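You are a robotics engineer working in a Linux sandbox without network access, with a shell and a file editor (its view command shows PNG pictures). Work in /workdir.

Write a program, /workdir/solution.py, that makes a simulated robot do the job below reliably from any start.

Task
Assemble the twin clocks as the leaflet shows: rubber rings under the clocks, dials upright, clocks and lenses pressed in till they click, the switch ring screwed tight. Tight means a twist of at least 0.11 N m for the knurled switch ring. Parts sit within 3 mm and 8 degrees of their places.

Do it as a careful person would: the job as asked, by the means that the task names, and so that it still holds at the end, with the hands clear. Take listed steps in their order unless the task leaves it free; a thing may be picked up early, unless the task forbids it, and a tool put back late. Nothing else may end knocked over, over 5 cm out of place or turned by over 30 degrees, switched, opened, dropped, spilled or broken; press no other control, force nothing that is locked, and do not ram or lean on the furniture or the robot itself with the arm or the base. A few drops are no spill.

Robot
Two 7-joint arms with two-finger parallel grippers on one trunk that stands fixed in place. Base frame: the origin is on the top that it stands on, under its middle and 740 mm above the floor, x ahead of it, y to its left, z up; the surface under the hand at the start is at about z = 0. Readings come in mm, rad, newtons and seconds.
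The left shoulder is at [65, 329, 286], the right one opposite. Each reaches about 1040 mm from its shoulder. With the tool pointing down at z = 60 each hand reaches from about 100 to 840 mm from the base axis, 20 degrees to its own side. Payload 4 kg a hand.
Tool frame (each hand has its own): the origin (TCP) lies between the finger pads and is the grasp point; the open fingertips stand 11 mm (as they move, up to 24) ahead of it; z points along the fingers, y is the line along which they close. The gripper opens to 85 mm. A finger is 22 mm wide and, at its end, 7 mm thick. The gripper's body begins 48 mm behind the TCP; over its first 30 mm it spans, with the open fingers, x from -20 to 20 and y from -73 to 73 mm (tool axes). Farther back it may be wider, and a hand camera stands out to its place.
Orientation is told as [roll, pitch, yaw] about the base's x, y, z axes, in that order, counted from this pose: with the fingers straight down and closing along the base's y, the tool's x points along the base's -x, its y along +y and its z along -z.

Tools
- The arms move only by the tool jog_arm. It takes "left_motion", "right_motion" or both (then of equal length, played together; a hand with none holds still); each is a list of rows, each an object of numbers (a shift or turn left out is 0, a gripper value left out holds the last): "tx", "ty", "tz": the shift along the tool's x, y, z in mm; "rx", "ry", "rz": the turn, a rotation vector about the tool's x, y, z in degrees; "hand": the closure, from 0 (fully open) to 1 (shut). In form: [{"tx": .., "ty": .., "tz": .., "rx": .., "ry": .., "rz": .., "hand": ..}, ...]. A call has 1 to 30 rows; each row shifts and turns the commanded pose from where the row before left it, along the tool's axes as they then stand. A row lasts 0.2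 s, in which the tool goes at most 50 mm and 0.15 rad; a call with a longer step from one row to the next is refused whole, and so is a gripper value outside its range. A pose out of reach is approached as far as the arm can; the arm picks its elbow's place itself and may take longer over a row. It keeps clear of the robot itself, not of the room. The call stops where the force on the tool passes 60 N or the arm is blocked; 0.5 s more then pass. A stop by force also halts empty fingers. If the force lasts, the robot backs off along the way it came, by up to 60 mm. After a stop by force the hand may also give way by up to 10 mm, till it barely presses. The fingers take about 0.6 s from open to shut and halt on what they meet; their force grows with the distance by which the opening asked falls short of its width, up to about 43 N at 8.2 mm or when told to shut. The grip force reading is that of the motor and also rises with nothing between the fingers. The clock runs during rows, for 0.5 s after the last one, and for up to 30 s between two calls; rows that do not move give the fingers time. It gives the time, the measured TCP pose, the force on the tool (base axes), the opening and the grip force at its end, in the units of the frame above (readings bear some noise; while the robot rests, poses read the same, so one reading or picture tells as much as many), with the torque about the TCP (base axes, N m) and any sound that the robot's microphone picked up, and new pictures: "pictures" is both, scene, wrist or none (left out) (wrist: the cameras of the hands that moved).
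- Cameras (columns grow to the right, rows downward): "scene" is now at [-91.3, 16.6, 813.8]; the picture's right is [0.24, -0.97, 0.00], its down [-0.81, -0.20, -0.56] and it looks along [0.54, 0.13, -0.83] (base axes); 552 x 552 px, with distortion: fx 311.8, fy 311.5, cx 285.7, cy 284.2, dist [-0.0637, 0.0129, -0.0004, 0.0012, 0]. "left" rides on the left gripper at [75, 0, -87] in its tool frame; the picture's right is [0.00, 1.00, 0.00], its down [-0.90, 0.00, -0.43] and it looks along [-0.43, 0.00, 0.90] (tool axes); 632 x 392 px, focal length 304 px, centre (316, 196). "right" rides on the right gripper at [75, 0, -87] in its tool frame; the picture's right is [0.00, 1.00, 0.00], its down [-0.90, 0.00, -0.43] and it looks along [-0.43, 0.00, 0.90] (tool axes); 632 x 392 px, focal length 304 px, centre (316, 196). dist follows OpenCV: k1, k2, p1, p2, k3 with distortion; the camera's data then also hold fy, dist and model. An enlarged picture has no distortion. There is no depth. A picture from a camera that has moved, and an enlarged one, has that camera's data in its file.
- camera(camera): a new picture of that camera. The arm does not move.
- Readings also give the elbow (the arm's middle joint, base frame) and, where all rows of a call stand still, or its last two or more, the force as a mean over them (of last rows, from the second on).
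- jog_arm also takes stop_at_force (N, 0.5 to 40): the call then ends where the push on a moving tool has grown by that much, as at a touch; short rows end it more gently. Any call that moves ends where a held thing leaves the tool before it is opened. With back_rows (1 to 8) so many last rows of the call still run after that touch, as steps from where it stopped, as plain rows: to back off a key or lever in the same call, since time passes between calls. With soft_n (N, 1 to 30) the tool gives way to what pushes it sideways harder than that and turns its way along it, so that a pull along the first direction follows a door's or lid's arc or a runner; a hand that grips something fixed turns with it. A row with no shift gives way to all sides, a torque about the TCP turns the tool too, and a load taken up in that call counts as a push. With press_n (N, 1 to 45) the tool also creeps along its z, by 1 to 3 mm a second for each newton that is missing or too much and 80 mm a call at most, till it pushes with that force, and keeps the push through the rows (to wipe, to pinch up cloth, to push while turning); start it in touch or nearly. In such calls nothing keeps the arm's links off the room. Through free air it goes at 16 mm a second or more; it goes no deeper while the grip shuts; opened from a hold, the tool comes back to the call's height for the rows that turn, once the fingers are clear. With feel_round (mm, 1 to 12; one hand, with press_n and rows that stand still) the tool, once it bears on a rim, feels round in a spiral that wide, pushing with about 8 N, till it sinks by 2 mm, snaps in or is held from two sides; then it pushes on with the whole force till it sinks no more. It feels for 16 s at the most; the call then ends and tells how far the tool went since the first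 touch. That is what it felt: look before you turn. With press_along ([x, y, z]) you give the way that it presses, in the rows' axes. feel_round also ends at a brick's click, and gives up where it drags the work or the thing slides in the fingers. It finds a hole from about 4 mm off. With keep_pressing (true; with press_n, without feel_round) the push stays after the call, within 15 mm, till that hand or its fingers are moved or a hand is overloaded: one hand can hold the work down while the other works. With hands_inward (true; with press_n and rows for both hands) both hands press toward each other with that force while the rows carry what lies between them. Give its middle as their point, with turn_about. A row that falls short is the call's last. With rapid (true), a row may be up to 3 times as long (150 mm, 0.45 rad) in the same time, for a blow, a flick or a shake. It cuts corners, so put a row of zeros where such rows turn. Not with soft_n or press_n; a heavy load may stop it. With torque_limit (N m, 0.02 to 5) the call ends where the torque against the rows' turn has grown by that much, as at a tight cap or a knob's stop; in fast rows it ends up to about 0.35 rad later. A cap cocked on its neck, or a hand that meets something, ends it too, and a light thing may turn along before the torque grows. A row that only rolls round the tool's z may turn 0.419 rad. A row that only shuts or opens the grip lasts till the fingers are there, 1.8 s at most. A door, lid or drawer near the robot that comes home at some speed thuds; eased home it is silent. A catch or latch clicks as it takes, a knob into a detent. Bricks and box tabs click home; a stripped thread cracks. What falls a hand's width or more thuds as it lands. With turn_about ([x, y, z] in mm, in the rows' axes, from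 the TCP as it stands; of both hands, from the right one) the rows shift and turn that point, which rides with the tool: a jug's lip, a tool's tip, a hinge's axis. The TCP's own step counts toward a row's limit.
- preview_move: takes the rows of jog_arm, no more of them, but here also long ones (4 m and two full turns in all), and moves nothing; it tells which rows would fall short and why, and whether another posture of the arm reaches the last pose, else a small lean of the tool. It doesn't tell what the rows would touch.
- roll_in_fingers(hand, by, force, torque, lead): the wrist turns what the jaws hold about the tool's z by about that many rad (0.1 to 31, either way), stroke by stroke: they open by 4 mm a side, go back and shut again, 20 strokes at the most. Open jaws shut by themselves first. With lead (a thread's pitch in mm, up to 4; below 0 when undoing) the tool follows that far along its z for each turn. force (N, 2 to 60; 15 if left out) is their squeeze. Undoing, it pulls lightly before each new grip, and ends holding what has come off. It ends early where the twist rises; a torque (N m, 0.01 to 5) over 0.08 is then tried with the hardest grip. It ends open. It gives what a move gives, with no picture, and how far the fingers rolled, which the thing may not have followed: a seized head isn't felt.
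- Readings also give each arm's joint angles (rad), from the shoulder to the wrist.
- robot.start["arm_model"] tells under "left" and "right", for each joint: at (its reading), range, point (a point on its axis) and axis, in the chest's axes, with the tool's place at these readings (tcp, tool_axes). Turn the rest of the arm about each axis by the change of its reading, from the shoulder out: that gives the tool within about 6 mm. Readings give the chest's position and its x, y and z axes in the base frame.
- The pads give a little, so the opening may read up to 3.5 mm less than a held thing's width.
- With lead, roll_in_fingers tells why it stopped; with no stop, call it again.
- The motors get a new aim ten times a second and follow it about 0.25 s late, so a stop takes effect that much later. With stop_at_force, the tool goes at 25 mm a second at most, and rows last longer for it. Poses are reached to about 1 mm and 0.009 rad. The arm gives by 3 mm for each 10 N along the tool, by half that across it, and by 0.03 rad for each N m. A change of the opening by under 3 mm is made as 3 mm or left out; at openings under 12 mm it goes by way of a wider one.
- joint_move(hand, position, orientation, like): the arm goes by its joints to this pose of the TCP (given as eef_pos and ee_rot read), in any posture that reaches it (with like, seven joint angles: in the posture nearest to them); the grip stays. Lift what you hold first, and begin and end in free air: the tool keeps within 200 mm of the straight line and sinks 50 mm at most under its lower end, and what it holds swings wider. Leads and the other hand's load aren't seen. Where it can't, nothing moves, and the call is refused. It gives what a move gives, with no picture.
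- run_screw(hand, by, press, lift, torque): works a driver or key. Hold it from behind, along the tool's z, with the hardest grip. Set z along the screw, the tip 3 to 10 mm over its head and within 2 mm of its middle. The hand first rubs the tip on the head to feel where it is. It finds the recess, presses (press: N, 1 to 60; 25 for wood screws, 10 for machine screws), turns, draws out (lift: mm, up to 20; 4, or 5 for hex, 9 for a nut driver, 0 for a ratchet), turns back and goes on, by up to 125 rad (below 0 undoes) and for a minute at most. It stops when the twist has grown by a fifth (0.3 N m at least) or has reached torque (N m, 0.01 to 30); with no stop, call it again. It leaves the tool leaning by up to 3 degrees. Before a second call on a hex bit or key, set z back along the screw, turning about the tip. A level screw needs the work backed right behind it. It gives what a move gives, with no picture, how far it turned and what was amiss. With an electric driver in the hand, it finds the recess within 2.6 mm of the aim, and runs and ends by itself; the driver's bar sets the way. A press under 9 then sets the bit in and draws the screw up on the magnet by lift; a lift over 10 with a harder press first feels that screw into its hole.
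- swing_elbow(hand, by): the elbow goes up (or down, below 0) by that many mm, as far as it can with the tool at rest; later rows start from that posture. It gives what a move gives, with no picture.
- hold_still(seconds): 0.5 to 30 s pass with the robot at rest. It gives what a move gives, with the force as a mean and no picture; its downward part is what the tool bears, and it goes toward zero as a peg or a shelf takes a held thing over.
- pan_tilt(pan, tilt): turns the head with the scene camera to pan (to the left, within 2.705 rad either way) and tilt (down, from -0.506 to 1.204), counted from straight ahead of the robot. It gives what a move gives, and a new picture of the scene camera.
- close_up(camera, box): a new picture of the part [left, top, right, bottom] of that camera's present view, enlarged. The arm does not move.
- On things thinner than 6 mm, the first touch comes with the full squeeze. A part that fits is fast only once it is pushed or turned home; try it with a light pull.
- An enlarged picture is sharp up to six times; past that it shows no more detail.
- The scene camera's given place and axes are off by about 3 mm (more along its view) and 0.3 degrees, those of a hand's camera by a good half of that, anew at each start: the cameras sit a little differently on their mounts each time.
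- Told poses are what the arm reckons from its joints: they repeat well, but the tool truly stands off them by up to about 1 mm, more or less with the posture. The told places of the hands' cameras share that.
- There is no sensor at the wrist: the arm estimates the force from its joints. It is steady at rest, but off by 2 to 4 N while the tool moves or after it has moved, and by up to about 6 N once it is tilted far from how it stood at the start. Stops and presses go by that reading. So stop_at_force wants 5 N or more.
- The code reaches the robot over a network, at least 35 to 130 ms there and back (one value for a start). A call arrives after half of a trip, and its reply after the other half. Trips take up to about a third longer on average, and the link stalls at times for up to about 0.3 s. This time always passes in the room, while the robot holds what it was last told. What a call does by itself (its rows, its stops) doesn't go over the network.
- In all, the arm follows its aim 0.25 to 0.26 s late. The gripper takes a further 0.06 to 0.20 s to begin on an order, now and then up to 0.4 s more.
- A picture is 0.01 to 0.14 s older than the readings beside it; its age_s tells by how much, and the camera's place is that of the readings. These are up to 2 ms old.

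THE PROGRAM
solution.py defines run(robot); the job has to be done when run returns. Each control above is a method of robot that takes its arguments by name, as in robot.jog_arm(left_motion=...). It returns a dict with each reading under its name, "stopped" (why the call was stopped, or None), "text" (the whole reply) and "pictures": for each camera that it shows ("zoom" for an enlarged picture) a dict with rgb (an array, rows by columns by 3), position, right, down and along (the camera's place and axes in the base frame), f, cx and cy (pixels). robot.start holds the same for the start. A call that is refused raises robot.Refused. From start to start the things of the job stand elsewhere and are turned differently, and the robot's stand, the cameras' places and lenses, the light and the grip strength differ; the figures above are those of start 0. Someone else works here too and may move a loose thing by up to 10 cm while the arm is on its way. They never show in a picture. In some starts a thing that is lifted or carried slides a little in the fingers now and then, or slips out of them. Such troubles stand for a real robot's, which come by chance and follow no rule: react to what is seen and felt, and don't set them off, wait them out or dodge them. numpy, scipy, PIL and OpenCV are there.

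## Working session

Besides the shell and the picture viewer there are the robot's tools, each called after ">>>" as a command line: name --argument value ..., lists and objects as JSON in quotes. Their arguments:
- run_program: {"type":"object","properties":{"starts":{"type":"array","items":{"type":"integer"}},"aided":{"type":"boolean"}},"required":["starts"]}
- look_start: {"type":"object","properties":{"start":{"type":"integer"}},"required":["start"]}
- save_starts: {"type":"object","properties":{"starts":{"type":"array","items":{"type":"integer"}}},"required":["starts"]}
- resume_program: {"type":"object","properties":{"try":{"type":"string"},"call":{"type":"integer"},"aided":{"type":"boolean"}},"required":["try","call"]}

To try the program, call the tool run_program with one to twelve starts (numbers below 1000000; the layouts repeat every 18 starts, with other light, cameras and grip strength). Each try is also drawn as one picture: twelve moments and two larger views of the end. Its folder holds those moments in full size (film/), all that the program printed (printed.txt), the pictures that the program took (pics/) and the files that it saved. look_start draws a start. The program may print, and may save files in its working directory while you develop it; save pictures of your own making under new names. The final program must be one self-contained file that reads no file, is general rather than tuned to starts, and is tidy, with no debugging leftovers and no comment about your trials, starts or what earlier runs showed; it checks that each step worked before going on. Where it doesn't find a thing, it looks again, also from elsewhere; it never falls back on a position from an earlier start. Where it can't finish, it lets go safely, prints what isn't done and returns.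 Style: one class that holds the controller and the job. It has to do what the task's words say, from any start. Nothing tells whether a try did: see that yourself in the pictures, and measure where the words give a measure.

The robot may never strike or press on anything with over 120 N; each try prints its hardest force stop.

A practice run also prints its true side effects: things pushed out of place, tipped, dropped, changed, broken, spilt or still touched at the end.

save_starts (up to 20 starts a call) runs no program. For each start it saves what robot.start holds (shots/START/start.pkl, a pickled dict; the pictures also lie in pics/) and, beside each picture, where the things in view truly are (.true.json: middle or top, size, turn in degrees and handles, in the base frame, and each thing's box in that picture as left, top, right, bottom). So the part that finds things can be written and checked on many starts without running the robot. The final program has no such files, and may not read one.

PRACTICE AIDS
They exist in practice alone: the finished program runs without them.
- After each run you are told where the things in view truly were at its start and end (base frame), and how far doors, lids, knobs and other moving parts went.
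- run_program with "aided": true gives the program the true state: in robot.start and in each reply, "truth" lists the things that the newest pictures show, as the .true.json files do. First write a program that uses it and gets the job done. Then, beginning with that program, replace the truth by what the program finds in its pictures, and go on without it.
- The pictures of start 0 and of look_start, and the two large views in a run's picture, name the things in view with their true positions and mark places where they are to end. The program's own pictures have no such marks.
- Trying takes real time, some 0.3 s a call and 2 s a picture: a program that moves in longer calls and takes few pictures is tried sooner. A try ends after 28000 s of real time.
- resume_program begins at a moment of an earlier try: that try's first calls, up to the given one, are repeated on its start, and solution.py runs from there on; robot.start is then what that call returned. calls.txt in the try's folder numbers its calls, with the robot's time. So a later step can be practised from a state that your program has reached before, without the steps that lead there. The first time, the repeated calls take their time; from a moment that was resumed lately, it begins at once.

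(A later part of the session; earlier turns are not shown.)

```bash
cd /workdir && cat build.sh && wc -l src/*.py
```

```text
cat /workdir/src/*.py > /workdir/solution.py && python -c "import ast;ast.parse(open(\"/workdir/solution.py\").read())"
   42 src/00_head.py
   71 src/05_helpers.py
  116 src/06_models.py
   21 src/08_class.py
  248 src/10_motion.py
  106 src/20_camera.py
  128 src/30_vision.py
   43 src/40_bench.py
   89 src/42_setup.py
   56 src/45_survey.py
  130 src/50_parts.py
  102 src/55_search.py
  278 src/60_grasp.py
  234 src/70_job.py
   41 src/90_debug.py
 1705 total
```

```bash
cd /workdir && cat src/00_head.py src/05_helpers.py src/06_models.py src/08_class.py
```

```text
"""Assembles the twin clocks: lamp lenses, switch ring, rubber rings, clocks.

Lengths are in mm and angles in radians. A pose is a position with a rotation
matrix; a part's pose is the middle of its foot with the direction of its axis.
"""
import itertools
from types import SimpleNamespace as Record

import cv2
import numpy as np
from scipy.spatial.transform import Rotation

DEG = np.pi / 180
UP = np.array([0.0, 0.0, 1.0])
HANDS = ("left", "right")
SIDE = {"left": 1, "right": -1}

# The robot.
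TOOL_DOWN = np.diag([-1.0, 1.0, -1.0])
FULL_OPENING = 85.3
TIP_REACH = ([0, 17, 34, 51, 68, 85.3], [24.1, 24.4, 23.2, 20.8, 16.7, 10.9])
PAD_HALF_WIDTH = 11.0
PAD_THICKNESS = 7.0
CAMERA_AT = np.array([75.0, 0.0, -87.0])
CAMERA_PITCH = 25.46 * DEG
CAMERA_AXES = np.array([[0, -np.cos(CAMERA_PITCH), -np.sin(CAMERA_PITCH)],
                        [1, 0, 0],
                        [0, -np.sin(CAMERA_PITCH), np.cos(CAMERA_PITCH)]])
CAMERA_FOCAL, CAMERA_SIZE = 304.0, np.array([632, 392])
UPPER_ARM, FOREARM, WRIST_TO_TCP = 421.0, 314.0, 310.0
SHOULDER = {hand: np.array([62.0, 330.0 * side, 286.0]) for hand, side in SIDE.items()}
COLUMN_RADIUS = 50.0
PARKING = {hand: np.array([310.0, 520.0 * side, 290.0]) for hand, side in SIDE.items()}
SHELF_FRONT, SHELF_UNDERSIDE, WRIST_RADIUS = 440.0, 580.0, 60.0

# The map of heights that moves are checked against.
MAP_ORIGIN, MAP_CELL, MAP_SHAPE = np.array([-200.0, -800.0]), 2.0, (550, 800)
BENCH_AREA = np.array([[-40.0, -560.0], [640.0, 740.0]])
CLUTTER_HEIGHT, HEADWAY = 70.0, 10.0
BOARD_TOP = 18.0
WOOD = np.array([180.0, 165.0, 139.0])
LEAFLET_LEAN = 27 * DEG


def unit(v):
    return v / np.linalg.norm(v, axis=-1, keepdims=True)


def turn(axis, angle):
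    return Rotation.from_rotvec(np.asarray(axis, float) * angle).as_matrix()


def heading(angle):
    return np.array([np.cos(angle), np.sin(angle), 0.0])


def angle_between(a, b):
    return float(np.arccos(np.clip(unit(a) @ unit(b), -1, 1)))


def wrap(angle):
    return (angle + np.pi) % (2 * np.pi) - np.pi


def swing(a, b):
    """The shortest rotation that takes direction a to direction b."""
    axis = np.cross(a, b)
    if np.linalg.norm(axis) < 1e-9:
        axis = np.cross(a, [1.0, 0.0, 0.0] if abs(a[0]) < 0.9 else UP)
    return turn(unit(axis), angle_between(a, b))


def tip_reach(width):
    return float(np.interp(width, *TIP_REACH))


def circle(x, y, z, radius, count=36):
    angles = np.arange(count) * 2 * np.pi / count
    return np.column_stack([x + radius * np.cos(angles), y + radius * np.sin(angles), np.full(count, float(z))])


def rectangle(x0, x1, y0, y1, z):
    return np.array([[x0, y0, z], [x1, y0, z], [x1, y1, z], [x0, y1, z]], float)


def along_loops(loops, spacing):
    """Evenly spaced points on closed polygons, with their tangents."""
    points, tangents = [], []
    for loop in loops:
        sides = np.roll(loop, -1, 0) - loop
        lengths = np.linalg.norm(sides, axis=1) + 1e-9
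        ends = np.cumsum(lengths)
        marks = np.arange(spacing / 2, ends[-1], spacing)
        side = np.searchsorted(ends, marks)
        tangents.append(sides[side] / lengths[side, None])
        points.append(loop[side] + tangents[-1] * (marks - ends[side] + lengths[side])[:, None])
    return np.vstack(points), np.vstack(tangents)


def lattice(xs, ys, zs):
    return np.stack(np.meshgrid(xs, ys, zs, indexing="ij"), -1).reshape(-1, 3)


def ramp(value, zero, one):
    return np.clip((value - zero) / (one - zero), 0, 1)


def sample(image, pixels):
    """Interpolated values of a picture at pixels (..., 2); zero outside of it."""
    flat = np.asarray(pixels, np.float32).reshape(-1, 1, 2)
    values = np.concatenate([cv2.remap(image, flat[i:i + 30000], None, cv2.INTER_LINEAR)
                             for i in range(0, len(flat), 30000)])
    return values.reshape(pixels.shape[:-1] + image.shape[2:])


def flat_model(loops, **patches):
    """A thing that stands flat: its edges, and for some shades the points that have and that lack them."""
    return Record(edges=along_loops(loops, 3.0), shades=list(patches), patches=[
        (np.vstack([inside, outside]), np.r_[np.full(len(inside), 0.5 / len(inside)),
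                                             np.full(len(outside), -0.5 / len(outside))])
        for inside, outside in patches.values()])


def border(*sides):
    return along_loops([rectangle(*sides)], 6.0)[0]


def on_leaflet(points):
    return points[:, :1] * [np.sin(LEAFLET_LEAN), 0, np.cos(LEAFLET_LEAN)] + points[:, 1:2] * [0, 1, 0]


ROBOT_BLOCKS = [circle(*SHOULDER[hand][:2], 390, COLUMN_RADIUS) for hand in HANDS]
ROBOT_BLOCKS += [circle(-20, 0, 800, 50), rectangle(-20, 72, -32, 32, 90)]

# The housing's x runs from the switch to the cups, the board's and the leaflet's away from the robot.
HOLES = {"green lens": (-16.0, 36.0), "orange lens": (-16.0, 0.0), "blue lens": (-16.0, -36.0)}
CUPS = {"black clock": (50.0, 50.0), "white clock": (50.0, -50.0)}
SWITCH = (-67.0, 0.0)
BAR_TOP, SWITCH_TOP, CUP_LEDGE, CUP_RIM = 77.3, 95.0, 94.0, 100.0
HOUSING_BODY = np.array([[-93, -24, 66], [-2, -86, 66], [72, -86, 66], [72, 86, 66], [-2, 86, 66], [-93, 24, 66]], float)
HOUSING_BLOCKS = ([rectangle(-93, 90, -92, 92, 26), HOUSING_BODY, rectangle(-39, -4, -54, 54, BAR_TOP),
                   circle(*SWITCH, SWITCH_TOP, 13)] + [circle(*cup, CUP_RIM, 35) for cup in CUPS.values()])
BOARD = flat_model([rectangle(-110, 110, -280, 280, BOARD_TOP)],
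                   wood=(border(-102, 102, -272, 272, BOARD_TOP), border(-124, 124, -294, 294, BOARD_TOP)))
LENS_HOLDER = rectangle(-75, -45, 120, 260, 26)
LEAFLET = flat_model([on_leaflet(rectangle(0, 297, -210, 210, 0))],
                     grey=(on_leaflet(border(7, 120, -203, 203, 0)), on_leaflet(border(-10, 120, -220, 220, 0))))


def solid(pieces, bore=0.0, marks=()):
    """A round part from convex pieces along its axis, each a shade and a profile of (radius, height)."""
    profile = np.array([corner for _, corners in pieces for corner in corners], float)
    shape = Record(bore=bore, profile=profile, radius=profile[:, 0].max(), height=profile[-1, 1], rims=[], skins={})
    shape.size = np.hypot(shape.radius, shape.height / 2)
    middle = UP * shape.height / 2
    spacing = min(shape.radius - bore, shape.height) / 5
    for shade, corners in pieces:
        shape.rims.append(np.vstack([circle(0, 0, z, r) for r, z in corners]) - middle)
        section = np.array([(bore, 0, corners[0][1]), *[(r, 0, z) for r, z in corners], (bore, 0, corners[-1][1])])
        for (r, _, z), (outward, _, upward) in zip(*along_loops([section], spacing)):
            if shade and r > 0.3:
                ring = circle(0, 0, z, r, int(np.ceil(2 * np.pi * r / spacing)))
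                normals = np.column_stack([ring[:, :2] / r * upward, np.full(len(ring), -outward)])
                shape.skins.setdefault(shade, []).append(np.hstack([ring - middle, normals * spacing ** 2]))
    shape.skins = {shade: np.vstack(rings) for shade, rings in shape.skins.items()}
    shape.corners = np.vstack(shape.rims)
    marks = [(bore, 0), (bore, shape.height)] if bore else marks
    shape.marks = [circle(0, 0, z, r) - middle for r, z in marks]
    shape.area = np.pi * (shape.radius ** 2 - bore ** 2)
    return shape


LENS_FOOT = [("dark", [(5.0, 0), (5.6, 1.2), (5.6, 10)]), (None, [(9, 10), (9, 13)])]
LENS_DOME = [(8.5, 13), (8.5, 19.4), (5, 23), (0.1, 24)]
CLOCK = solid([("metal", [(23.5, 0), (23.5, 34)]), ("metal", [(27.7, 34), (27.7, 45.5), (27, 47.9)]),
               ("plain", [(24.9, 47.9), (24.9, 48)])], marks=[(2.7, 48)])
SHAPES = {
    **{name: solid(LENS_FOOT + [(name.split()[0], LENS_DOME)]) for name in HOLES},
    "switch ring": solid([(None, [(15.6, 0), (15.6, 9.3)]), ("plain", [(15.2, 9.9), (15.2, 10)])], bore=10.6),
    "rubber ring": solid([("dark", [(28, 0), (29.5, 1), (29.5, 10), (28, 11)])], bore=24.7),
    **{name: CLOCK for name in CUPS},
}

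KIND = {name: name.split()[1] if name in HOLES or name in CUPS else name for name in SHAPES}

# What shows a part from afar: a shade, the band of radii that has it, the bands that are bare,
# how high that is, and the score that is worth a closer look.
STEM_SIGN = ("colourless", (0, 7), [(15, 20)], 12, 0.8)
SIGNS = {
    **{name: [(name.split()[0], (0, 6), [(16, 22)], 15, 0.15), STEM_SIGN] for name in HOLES},
    "switch ring": [("taken", (11, 15), [(0, 6), (20, 25)], 8, 0.4)],
    "rubber ring": [("dark", (23, 30), [(0, 12), (37, 42)], 6, 0.5), ("dark", (0, 26), [(36, 42)], 16, 0.4)],
    **{name: [("taken", (0, 22), [(38, 46)], 36, 0.7)] for name in CUPS},
}

# How a part is held for fitting: the width between the pads, their offset from its axis, the heights of a grip
# over its foot, how far the fingertips reach beyond that, and the force that sets it in.
HOLDS = {
    "lens": Record(width=17.6, offset=0, heights=(16, 12), depth=5, force=25),
    "switch ring": Record(width=31, offset=0, heights=(5,), depth=3, force=8),
    "rubber ring": Record(width=6.7, offset=27, heights=(8.5,), depth=2.5, force=8),
    "clock": Record(width=56, offset=0, heights=(41,), depth=5, force=28),
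}
NEEDLE_AT_REST = 135 * DEG
TIGHTENING_TORQUE, THREAD_PITCH = 0.2, 1.0

# The leaflet's steps: where each part goes, the height at which its foot enters, and that at which it rests.
SEATS = (
    [Record(label=name, part=name, at=at, mouth=BAR_TOP, foot=67.0) for name, at in HOLES.items()]
    + [Record(label="switch ring", part="switch ring", at=SWITCH, mouth=SWITCH_TOP, foot=86.0)]
    + [Record(label="rubber ring under the " + name, part="rubber ring", at=at, mouth=CUP_RIM, foot=CUP_LEDGE + 0.5)
       for name, at in CUPS.items()]
    + [Record(label=name, part=name, at=at, mouth=CUP_LEDGE + 11.5, foot=71.0) for name, at in CUPS.items()])


def housing_model(fitted=()):
    """The housing as it looks from above with some of its seats filled."""
    filled = {seat.at: KIND[seat.part] for seat in fitted}
    rims = {hole: [(BAR_TOP, 6.0)] for hole in HOLES.values()}
    rims.update({cup: [(CUP_RIM, 33.8), (CUP_RIM - 1.4, 30.4), (CUP_LEDGE, 24.7)] for cup in CUPS.values()})
    rims[SWITCH] = [(SWITCH_TOP, 9.1)]
    tops = {"lens": [], "switch ring": [(96, 15.3)], "rubber ring": [(CUP_RIM, 33.8), (105.5, 24.7)],
            "clock": [(118, 27.4), (119, 24.9)]}
    rims.update({at: tops[kind] for at, kind in filled.items()})
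    loops = [circle(*at, z, radius) for at in rims for z, radius in rims[at]]
    return flat_model(
        [rectangle(-39, -4, -54, 54, BAR_TOP)] + loops,
        dim=(lattice(np.arange(-32, -6, 4), np.arange(-50, 51, 4), [BAR_TOP]), border(-53, 8, -66, 66, 66)),
        grey=tuple(along_loops([HOUSING_BODY * scale], 4.0)[0] for scale in ([0.85, 0.85, 1], [1.25, 1.25, 0.7])))


class Setback(Exception):
    """A step did not work out; the job looks again and tries anew."""


class ClockAssembler:
    def __init__(self, robot):
        self.robot = robot
        self.state = robot.start
        self.mount = {camera: np.zeros(6) for camera in HANDS + ("scene",)}
        self.gain = {camera: np.array([0.96, 1.0, 1.08], np.float32) for camera in self.mount}
        self.heights = self.airspace = np.full(MAP_SHAPE, 130, np.float32)
        self.board = self.leaflet = self.housing = self.head_view = None
        self.overview = []
        self.grip = None
        self.failed_grasps = []
        self.fitted = []
        self.begun, self.fastened = set(), set()
        self.lost_at = None
```

```bash
cd /workdir && cat src/10_motion.py src/20_camera.py
```

```text
    # ------------------------------------------------------------------ arms

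    def pose(self, hand):
        rotation = Rotation.from_euler("xyz", self.state[hand + "_ee_rot"]).as_matrix()
        return np.array(self.state[hand + "_eef_pos"], float), rotation @ TOOL_DOWN

    def width(self, hand):
        return self.state[hand + "_width"]

    def jog(self, hand, rows, **options):
        self.state = self.robot.jog_arm(**{hand + "_motion": rows}, **options)
        return self.state

    def open_to(self, hand, width):
        self.jog(hand, [{"hand": float(np.clip(1 - width / FULL_OPENING, 0, 1))}])

    @staticmethod
    def line(start, end, step=45.0, long_way=False):
        """Poses from start (left out) to end, straight, in steps that one row may take."""
        (p0, r0), (p1, r1) = start, end
        lean = Rotation.from_matrix(swing(UP, r0.T @ r1[:, 2]))
        rest = lean.as_matrix().T @ r0.T @ r1
        spin = np.arctan2(rest[1, 0], rest[0, 0])
        if long_way:
            spin -= np.copysign(2 * np.pi, spin)
        angle = np.hypot(lean.magnitude(), spin)
        count = max(1, int(np.ceil(max(np.linalg.norm(p1 - p0) / step, angle / 0.14) - 1e-6)))
        return [(p0 + (p1 - p0) * t, r0 @ turn(lean.as_rotvec(), t) @ turn(UP, spin * t))
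                for t in np.arange(1, count + 1) / count]

    def rows(self, hand, path):
        rows = []
        for (p0, r0), (p1, r1) in zip([self.pose(hand)] + path, path):
            step = np.r_[r0.T @ (p1 - p0), Rotation.from_matrix(r0.T @ r1).as_rotvec() / DEG]
            rows.append(dict(zip(("tx", "ty", "tz", "rx", "ry", "rz"), map(float, step))))
        return rows

    def shortfall(self, hand, path):
        """What the robot objects to in a path; empty if all of it is in reach."""
        keep = np.unique(np.linspace(0, len(path) - 1, min(len(path), 30)).round().astype(int))
        try:
            reply = self.robot.preview_move(**{hand + "_motion": self.rows(hand, [path[i] for i in keep])})
        except self.robot.Refused as refusal:
            return str(refusal)
        return reply["text"] if "fall short" in reply["text"] else ""

    def follow(self, hand, path, **options):
        """Runs along a path; tells whether the robot stopped on the way."""
        rows = self.rows(hand, [pose for a, b in zip([self.pose(hand)] + path, path) for pose in self.line(a, b, 48)])
        for first in range(0, len(rows), 30):
            if self.jog(hand, rows[first:first + 30], **options)["stopped"]:
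                return True
        return False

    def glide(self, hand, path):
        """Runs along a path on which nothing should be met."""
        if self.follow(hand, path):
            raise Setback(f"the {hand} arm was stopped on its way: {self.state['stopped']}")

    def move(self, hand, position, rotation=None, step=45.0, **options):
        start = self.pose(hand)
        end = (np.asarray(position, float), start[1] if rotation is None else rotation)
        return self.follow(hand, self.line(start, end, step), **options)

    def feel_towards(self, hand, position, rotation, step=45.0):
        """Goes on till a touch stops the tool twice at one place; tells how far short it ends."""
        for _ in range(4):
            before = self.pose(hand)[0]
            stopped = self.move(hand, position, rotation, step, stop_at_force=8)
            if "left the tool" in (self.state["stopped"] or ""):
                raise Setback("the part has slipped out of the fingers")
            if not stopped or np.linalg.norm(self.pose(hand)[0] - before) < 1:
                break
            step = 2.0
        return float(np.linalg.norm(self.pose(hand)[0] - position))

    def forward(self, hand, joints):
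        """Tool pose, joint axes and points on them for some joint angles."""
        model = self.robot.start["arm_model"][hand]
        rotation, shift = np.eye(3), np.array(self.robot.start["chest position"], float)
        axes, points = [], []
        for axis, point, angle in zip(np.array(model["axis"]), np.array(model["point"]), joints - model["at"]):
            axes.append(rotation @ axis)
            points.append(rotation @ point + shift)
            rotation = rotation @ cv2.Rodrigues(unit(axis) * angle)[0]
            shift = points[-1] - rotation @ point
        tool = rotation @ np.array(model["tool_axes"]).T
        return rotation @ model["tcp"] + shift, tool, np.array(axes), np.array(points)

    def postures(self, hand, position, rotation):
        """Joint angles that reach a pose, those with a high elbow and far from their ends first."""
        low, high = np.array(self.robot.start["arm_model"][hand]["range"]).T
        found = []
        for shoulder, bend, wrist in itertools.product((0.0, 0.8, 1.8), (0.8, -0.8), (-1.5, 1.5)):
            joints = np.array([shoulder, 0.3, 0.0, 1.9, 0.0, bend, wrist])
            for count in range(60):
                tcp, tool, axes, points = self.forward(hand, joints)
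                error = np.r_[(position - tcp) / 300, cv2.Rodrigues(rotation @ tool.T)[0].ravel()]
                jacobian = np.vstack([np.cross(axes, tcp - points).T / 300, axes.T])
                inverse = jacobian.T @ np.linalg.inv(jacobian @ jacobian.T + 2e-3 * np.eye(6))
                wish = -((2 * joints - low - high) / (high - low)) ** 5
                wish[:3] += np.cross(axes[:3], points[3] - points[:3])[:, 2] / 1200
                change = inverse @ error + (np.eye(7) - inverse @ jacobian) @ wish * (count < 50) * 0.4
                joints = np.clip(joints + change * min(1, 0.4 / (np.abs(change).max() + 1e-9)), low, high)
            room = np.minimum(joints - low, high - joints)[[0, 1, 2, 4, 5, 6]].min()
            if np.linalg.norm(error) < 0.015 and points[3][2] > 280:
                found.append((min(room, 0.9) + points[3][2] / 600, joints))
        return [joints for _, joints in sorted(found, key=lambda entry: -entry[0])]

    @staticmethod
    def reach_margin(hand, position, rotation):
        """A quick guess, in mm, of how well the arm's links can take up a pose."""
        wrist = position - WRIST_TO_TCP * rotation[:, 2] - SHOULDER[hand]
        distance = np.linalg.norm(wrist)
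        margin = min(distance - 250, 722 - distance)
        if margin < 0:
            return margin
        along = (UPPER_ARM ** 2 - FOREARM ** 2 + distance ** 2) / (2 * distance)
        side = unit(np.cross(wrist, UP + 1e-6))
        swivel = np.linspace(-1.1, 1.1, 7)[:, None]
        outward = np.cos(swivel) * np.cross(side, wrist / distance) + np.sin(swivel) * side
        elbows = wrist / distance * along + outward * np.sqrt(UPPER_ARM ** 2 - along ** 2)
        bend = np.arccos(np.clip((wrist - elbows) @ rotation[:, 2] / FOREARM, -1, 1)).min()
        return min(margin, (1.95 - bend) * 200)

    @staticmethod
    def finger_points(width):
        """Points on the outside of both pads, in the tool's frame."""
        across = np.linspace(-PAD_HALF_WIDTH, PAD_HALF_WIDTH, 5)
        outward = [side * (width / 2 + depth) for side in (1, -1) for depth in (0, PAD_THICKNESS)]
        return np.array(list(itertools.product(across, outward, tip_reach(width) - np.array([0, 8, 18, 30]))))

    @staticmethod
    def finger_hulls(width):
        """Convex bodies, in the tool's frame, that hold the fingers."""
        tip = tip_reach(width)
        pad, knuckle = [(12, 8, tip + 1), (12, 11, tip - 38)], [(15, 14, tip - 36), (21, 34, -48)]
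        return [np.array([(x, side * (width / 2 + y), z) for half, out, z in piece
                          for x in (-half, half) for y in (-0.5, out)])
                for side in (1, -1) for piece in (pad, knuckle)]

    @staticmethod
    def hand_points(width):
        """Points on the outside of the knuckles, the hand, its camera and the wrist."""
        tip = tip_reach(width)
        knuckles = [(x * half, y * (width / 2 + out), z)
                    for half, out, z in ((14, 12, tip - 38), (14, 22, tip - 55), (20, 31, -48), (20, 31, -78))
                    for x in (-1, 0, 1) for y in (-1, -0.5, 0, 0.5, 1)]
        wrist = [(radius * np.cos(a), radius * np.sin(a), -back)
                 for radius, back in ((38, 80), (40, 110), (47, 145), (47, 190), (50, 250), (55, 320))
                 for a in np.arange(12) * np.pi / 6]
        camera = list(itertools.product((55, 90), (-22, 0, 22), (-75, -110)))
        camera += list(itertools.product((78,), (-46, 0, 46), (-145, -175)))
        return np.array(knuckles + wrist + camera, float)

    @staticmethod
    def load_points(grip):
        return SHAPES[grip.name].corners[::3] @ swing(UP, grip.axis).T * 1.05 + grip.centre

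    def tool_points(self, width, grip=None):
        load = [self.load_points(grip)] if grip else []
        return np.vstack([self.finger_points(width), self.hand_points(width)] + load)

    def holding(self, hand):
        return self.grip if self.grip and self.grip.hand == hand else None

    def height_at(self, points, heights=None):
        cells = ((points[..., :2] - MAP_ORIGIN) / MAP_CELL).round().astype(int)
        cells = np.clip(cells, 0, np.array(MAP_SHAPE) - 1)
        return (self.heights if heights is None else heights)[cells[..., 0], cells[..., 1]]

    def clearance(self, path, points, heights):
        """The least room, along a path, of some tool points over a map."""
        world = np.concatenate([points @ rotation.T + position for position, rotation in path])
        return float((world[:, 2] - self.height_at(world, heights)).min())

    @staticmethod
    def headroom(path):
        """The least room, along a path, between the wrist and the shelf over the bench."""
        wrists = np.array([position - WRIST_TO_TCP * rotation[:, 2] for position, rotation in path])
        return float(np.maximum(SHELF_FRONT - wrists[:, 0], SHELF_UNDERSIDE - wrists[:, 2]).min() - WRIST_RADIUS)

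    def routes(self, hand, goal):
        """Ways through free air to a pose, the plainest first."""
        start = self.pose(hand)
        points = self.tool_points(self.width(hand), self.holding(hand))
        step = 30.0 if self.holding(hand) else 45.0
        middle = (start[0] + goal[0]) / 2
        for detour, long_way in itertools.product((False, True), (False, True)):
            for level in (0, 130, 160, 195, 240, 300):
                corners = [(np.r_[p[:2], max(p[2], level)], r) for p, r in (start, goal)]
                across = self.line(*corners, step, long_way)
                if detour:
                    bulge = np.array([320 - middle[0], 0, 30])
                    across = self.line(*corners, step * 0.6, long_way)
                    across = [(p + bulge * np.sin(np.pi * (i + 1) / len(across)), r)
                              for i, (p, r) in enumerate(across)]
                if (self.clearance([corners[0]] + across, points, self.airspace) >= HEADWAY
                        and self.headroom([corners[0]] + across) >= min(self.headroom([start]), 0) - 4):
                    rise = self.line(start, corners[0], step) if corners[0][0][2] > start[0][2] else []
                    sink = self.line(corners[1], goal, step) if corners[1][0][2] > goal[0][2] else []
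                    yield rise + across + sink
                    break

    def change_posture(self, hand, goal):
        """High over the bench, goes by the joints into a posture that suits the goal."""
        for joints in self.postures(hand, *goal)[:2]:
            position, rotation = self.pose(hand)
            self.move(hand, np.r_[position[:2], max(position[2], 190)])
            self.move(hand, [290, position[1], 230])
            if self.pose(hand)[0][2] < 200 or self.pose(hand)[0][0] > 330:
                return
            stage = np.array([290 + min(0, WRIST_TO_TCP * goal[1][0, 2]) / 2, goal[0][1], 240])
            angles = Rotation.from_matrix(turn(UP, 1e-4) @ turn([1, 0, 0], 1e-4) @ goal[1] @ TOOL_DOWN).as_euler("xyz")
            try:
                self.state = self.robot.joint_move(hand=hand, position=stage.tolist(),
                                                   orientation=angles.tolist(), like=joints.tolist())
                return
            except self.robot.Refused:
                continue

    def travel(self, hand, position, rotation, then=(), insist=True):
        """Goes through free air to a pose from which the poses in `then` are in reach too."""
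        goal = (np.asarray(position, float), rotation)
        onward = [pose for a, b in zip([goal, *then], then) for pose in self.line(a, b)]
        for changed in (False, True):
            objections = []
            for path in self.routes(hand, goal):
                objections.append(self.shortfall(hand, path + onward))
                if not objections[-1]:
                    self.glide(hand, path)
                    return True
                if "no clear posture" in objections[-1]:
                    return False
            if changed or not insist or not objections:
                return False
            self.change_posture(hand, goal)

    def park(self, hand):
        position, place = self.pose(hand)[0], PARKING[hand] - UP * (140 if self.holding(hand) else 0)
        if np.linalg.norm(position - place) > 30:
            if not self.travel(hand, place, turn(UP, SIDE[hand] * 70 * DEG) @ TOOL_DOWN):
                self.move(hand, [min(position[0], 340), position[1], max(position[2], 200)])

    def use(self, hand):
        """Clears the bench for one hand."""
        self.park("left" if hand == "right" else "right")

    # --------------------------------------------------------------- cameras

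    def view(self, camera, picture):
        """A picture with its camera's place, corrected by what is known of the mount."""
        image = np.ascontiguousarray(picture["rgb"])
        focal, centre = float(picture["f"]), np.array([picture["cx"], picture["cy"]]) - 0.5
        if picture.get("dist") is not None:
            lens = np.array([[focal, 0, centre[0]], [0, picture.get("fy", focal), centre[1]], [0, 0, 1]])
            ideal = np.array([[focal, 0, centre[0]], [0, focal, centre[1]], [0, 0, 1]])
            image = cv2.undistort(image, lens, np.array(picture["dist"], float), None, ideal)
        axes = np.column_stack([picture["right"], picture["down"], picture["along"]])
        view = Record(camera=camera, image=image, focal=focal, centre=centre, seen=np.ones(image.shape[:2], np.float32),
                      told=(np.array(picture["position"], float), axes), aim=np.eye(3))
        self.remount(view, self.mount[camera])
        if camera not in HANDS:
            return view
        position, rotation = self.pose(camera)
        return self.masked(view, [finger @ rotation.T + position for finger in self.finger_hulls(self.width(camera))])

    def masked(self, view, bodies):
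        """A view without what lies within the outlines of some convex bodies."""
        view = Record(**{**vars(view), "seen": view.seen.copy()})
        for points in bodies:
            pixels = np.clip(self.project(view, points), -1e5, 1e5).round().astype(np.int32)
            cv2.fillConvexPoly(view.seen, cv2.convexHull(pixels), 0)
        return view

    @staticmethod
    def remount(view, mount):
        position, axes = view.told
        view.position, view.axes = position + axes @ mount[:3], axes @ cv2.Rodrigues(mount[3:])[0] @ view.aim
        return view

    @staticmethod
    def project(view, points):
        local = (points - view.position) @ view.axes
        return local[..., :2] / np.maximum(local[..., 2:], 1e-3) * view.focal + view.centre

    @staticmethod
    def rays(view, pixels):
        flat = (np.asarray(pixels, float) - view.centre) / view.focal
        return unit(np.concatenate([flat, np.ones_like(flat[..., :1])], -1) @ view.axes.T)

    def on_level(self, view, pixels, z):
        rays = self.rays(view, pixels)
        return view.position + rays * (z - view.position[2]) / np.minimum(rays[..., 2:], -1e-3)

    def picture(self, camera):
        return self.view(camera, self.robot.camera(camera=camera)["pictures"][camera])

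    def enlarged(self, camera, box):
        reply = self.robot.close_up(camera=camera, box=[int(round(edge)) for edge in box])
        return self.view(camera, reply["pictures"]["zoom"])

    @staticmethod
    def hand_pixel(pose, point):
        """Where a point shows in the picture of a hand at this pose, and how far off it is."""
        position, rotation = pose
        local = (rotation @ CAMERA_AXES).T @ (point - position - rotation @ CAMERA_AT)
        return local[:2] / max(local[2], 1e-3) * CAMERA_FOCAL + CAMERA_SIZE / 2, local[2]

    def close_up(self, hand, point, radius):
        pixel, depth = self.hand_pixel(self.pose(hand), point)
        half = CAMERA_SIZE / 2 * np.clip(radius / max(depth, 1) * CAMERA_FOCAL / (CAMERA_SIZE[1] / 2), 0.2, 1)
        pixel = np.clip(pixel, half, CAMERA_SIZE - half)
        return self.enlarged(hand, np.r_[pixel - half, pixel + half])

    def in_sight(self, eye, point, radius):
        """Whether nothing on the map stands between an eye and a point."""
        length = np.linalg.norm(eye - point)
        samples = point + np.linspace(radius + 3, length, 40)[:, None] * (eye - point) / length
        return bool((samples[:, 2] > self.height_at(samples)).all())

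    def viewpoints(self, hand, point, radius, distance, unlike=()):
        """Tool poses that show a point clear of the fingers, from new directions, the nearest first."""
        here, turned = self.pose(hand)
        yaw = np.arctan2(-turned[1, 0], -turned[0, 0])
        points = self.tool_points(self.width(hand))
        options = []
        for bearing, slant, far in itertools.product(np.arange(12) * 30 * DEG, (18 * DEG, 33 * DEG), (1, 1.35)):
            outward = heading(bearing) * np.sin(slant) + UP * np.cos(slant)
            eye = point + outward * distance * far
            spread = min([angle_between(outward, other.position - point) for other in unlike], default=1.0)
            if spread < 28 * DEG or not self.in_sight(eye, point, radius):
                continue
            for spin, pitch in itertools.product(np.arange(-3, 5) * 45 * DEG, (0, 22 * DEG)):
                rotation = turn(UP, yaw + spin) @ turn([0, 1, 0], pitch) @ TOOL_DOWN
                position = eye - rotation @ CAMERA_AT
                (u, v), depth = self.hand_pixel((position, rotation), point)
                size = radius / max(depth, 1) * CAMERA_FOCAL
                if abs(u - CAMERA_SIZE[0] / 2) + size < 270 and size + 5 < v < 232 - size:
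                    cost = (np.linalg.norm(position - here) / 150 + abs(spin) + 2 * pitch + 5 * (far - 1)
                            - 4 * min(spread, 50 * DEG))
                    options.append((cost, position, rotation))
        for _, position, rotation in sorted(options, key=lambda option: option[0]):
            if (self.reach_margin(hand, position, rotation) > 15 and self.headroom([(position, rotation)]) > 0
                    and self.clearance([(position, rotation)], points, self.airspace) > HEADWAY):
                yield position, rotation

    def look_at(self, hand, point, radius, unlike=()):
        """An enlarged picture of a point from a new direction, in a list that is empty if there is none."""
        for count, pose in enumerate(itertools.islice(self.viewpoints(hand, point, radius, 200, unlike), 14)):
            if self.travel(hand, *pose, insist=count % 5 == 4):
                return [self.close_up(hand, point, radius)]
        return []
```

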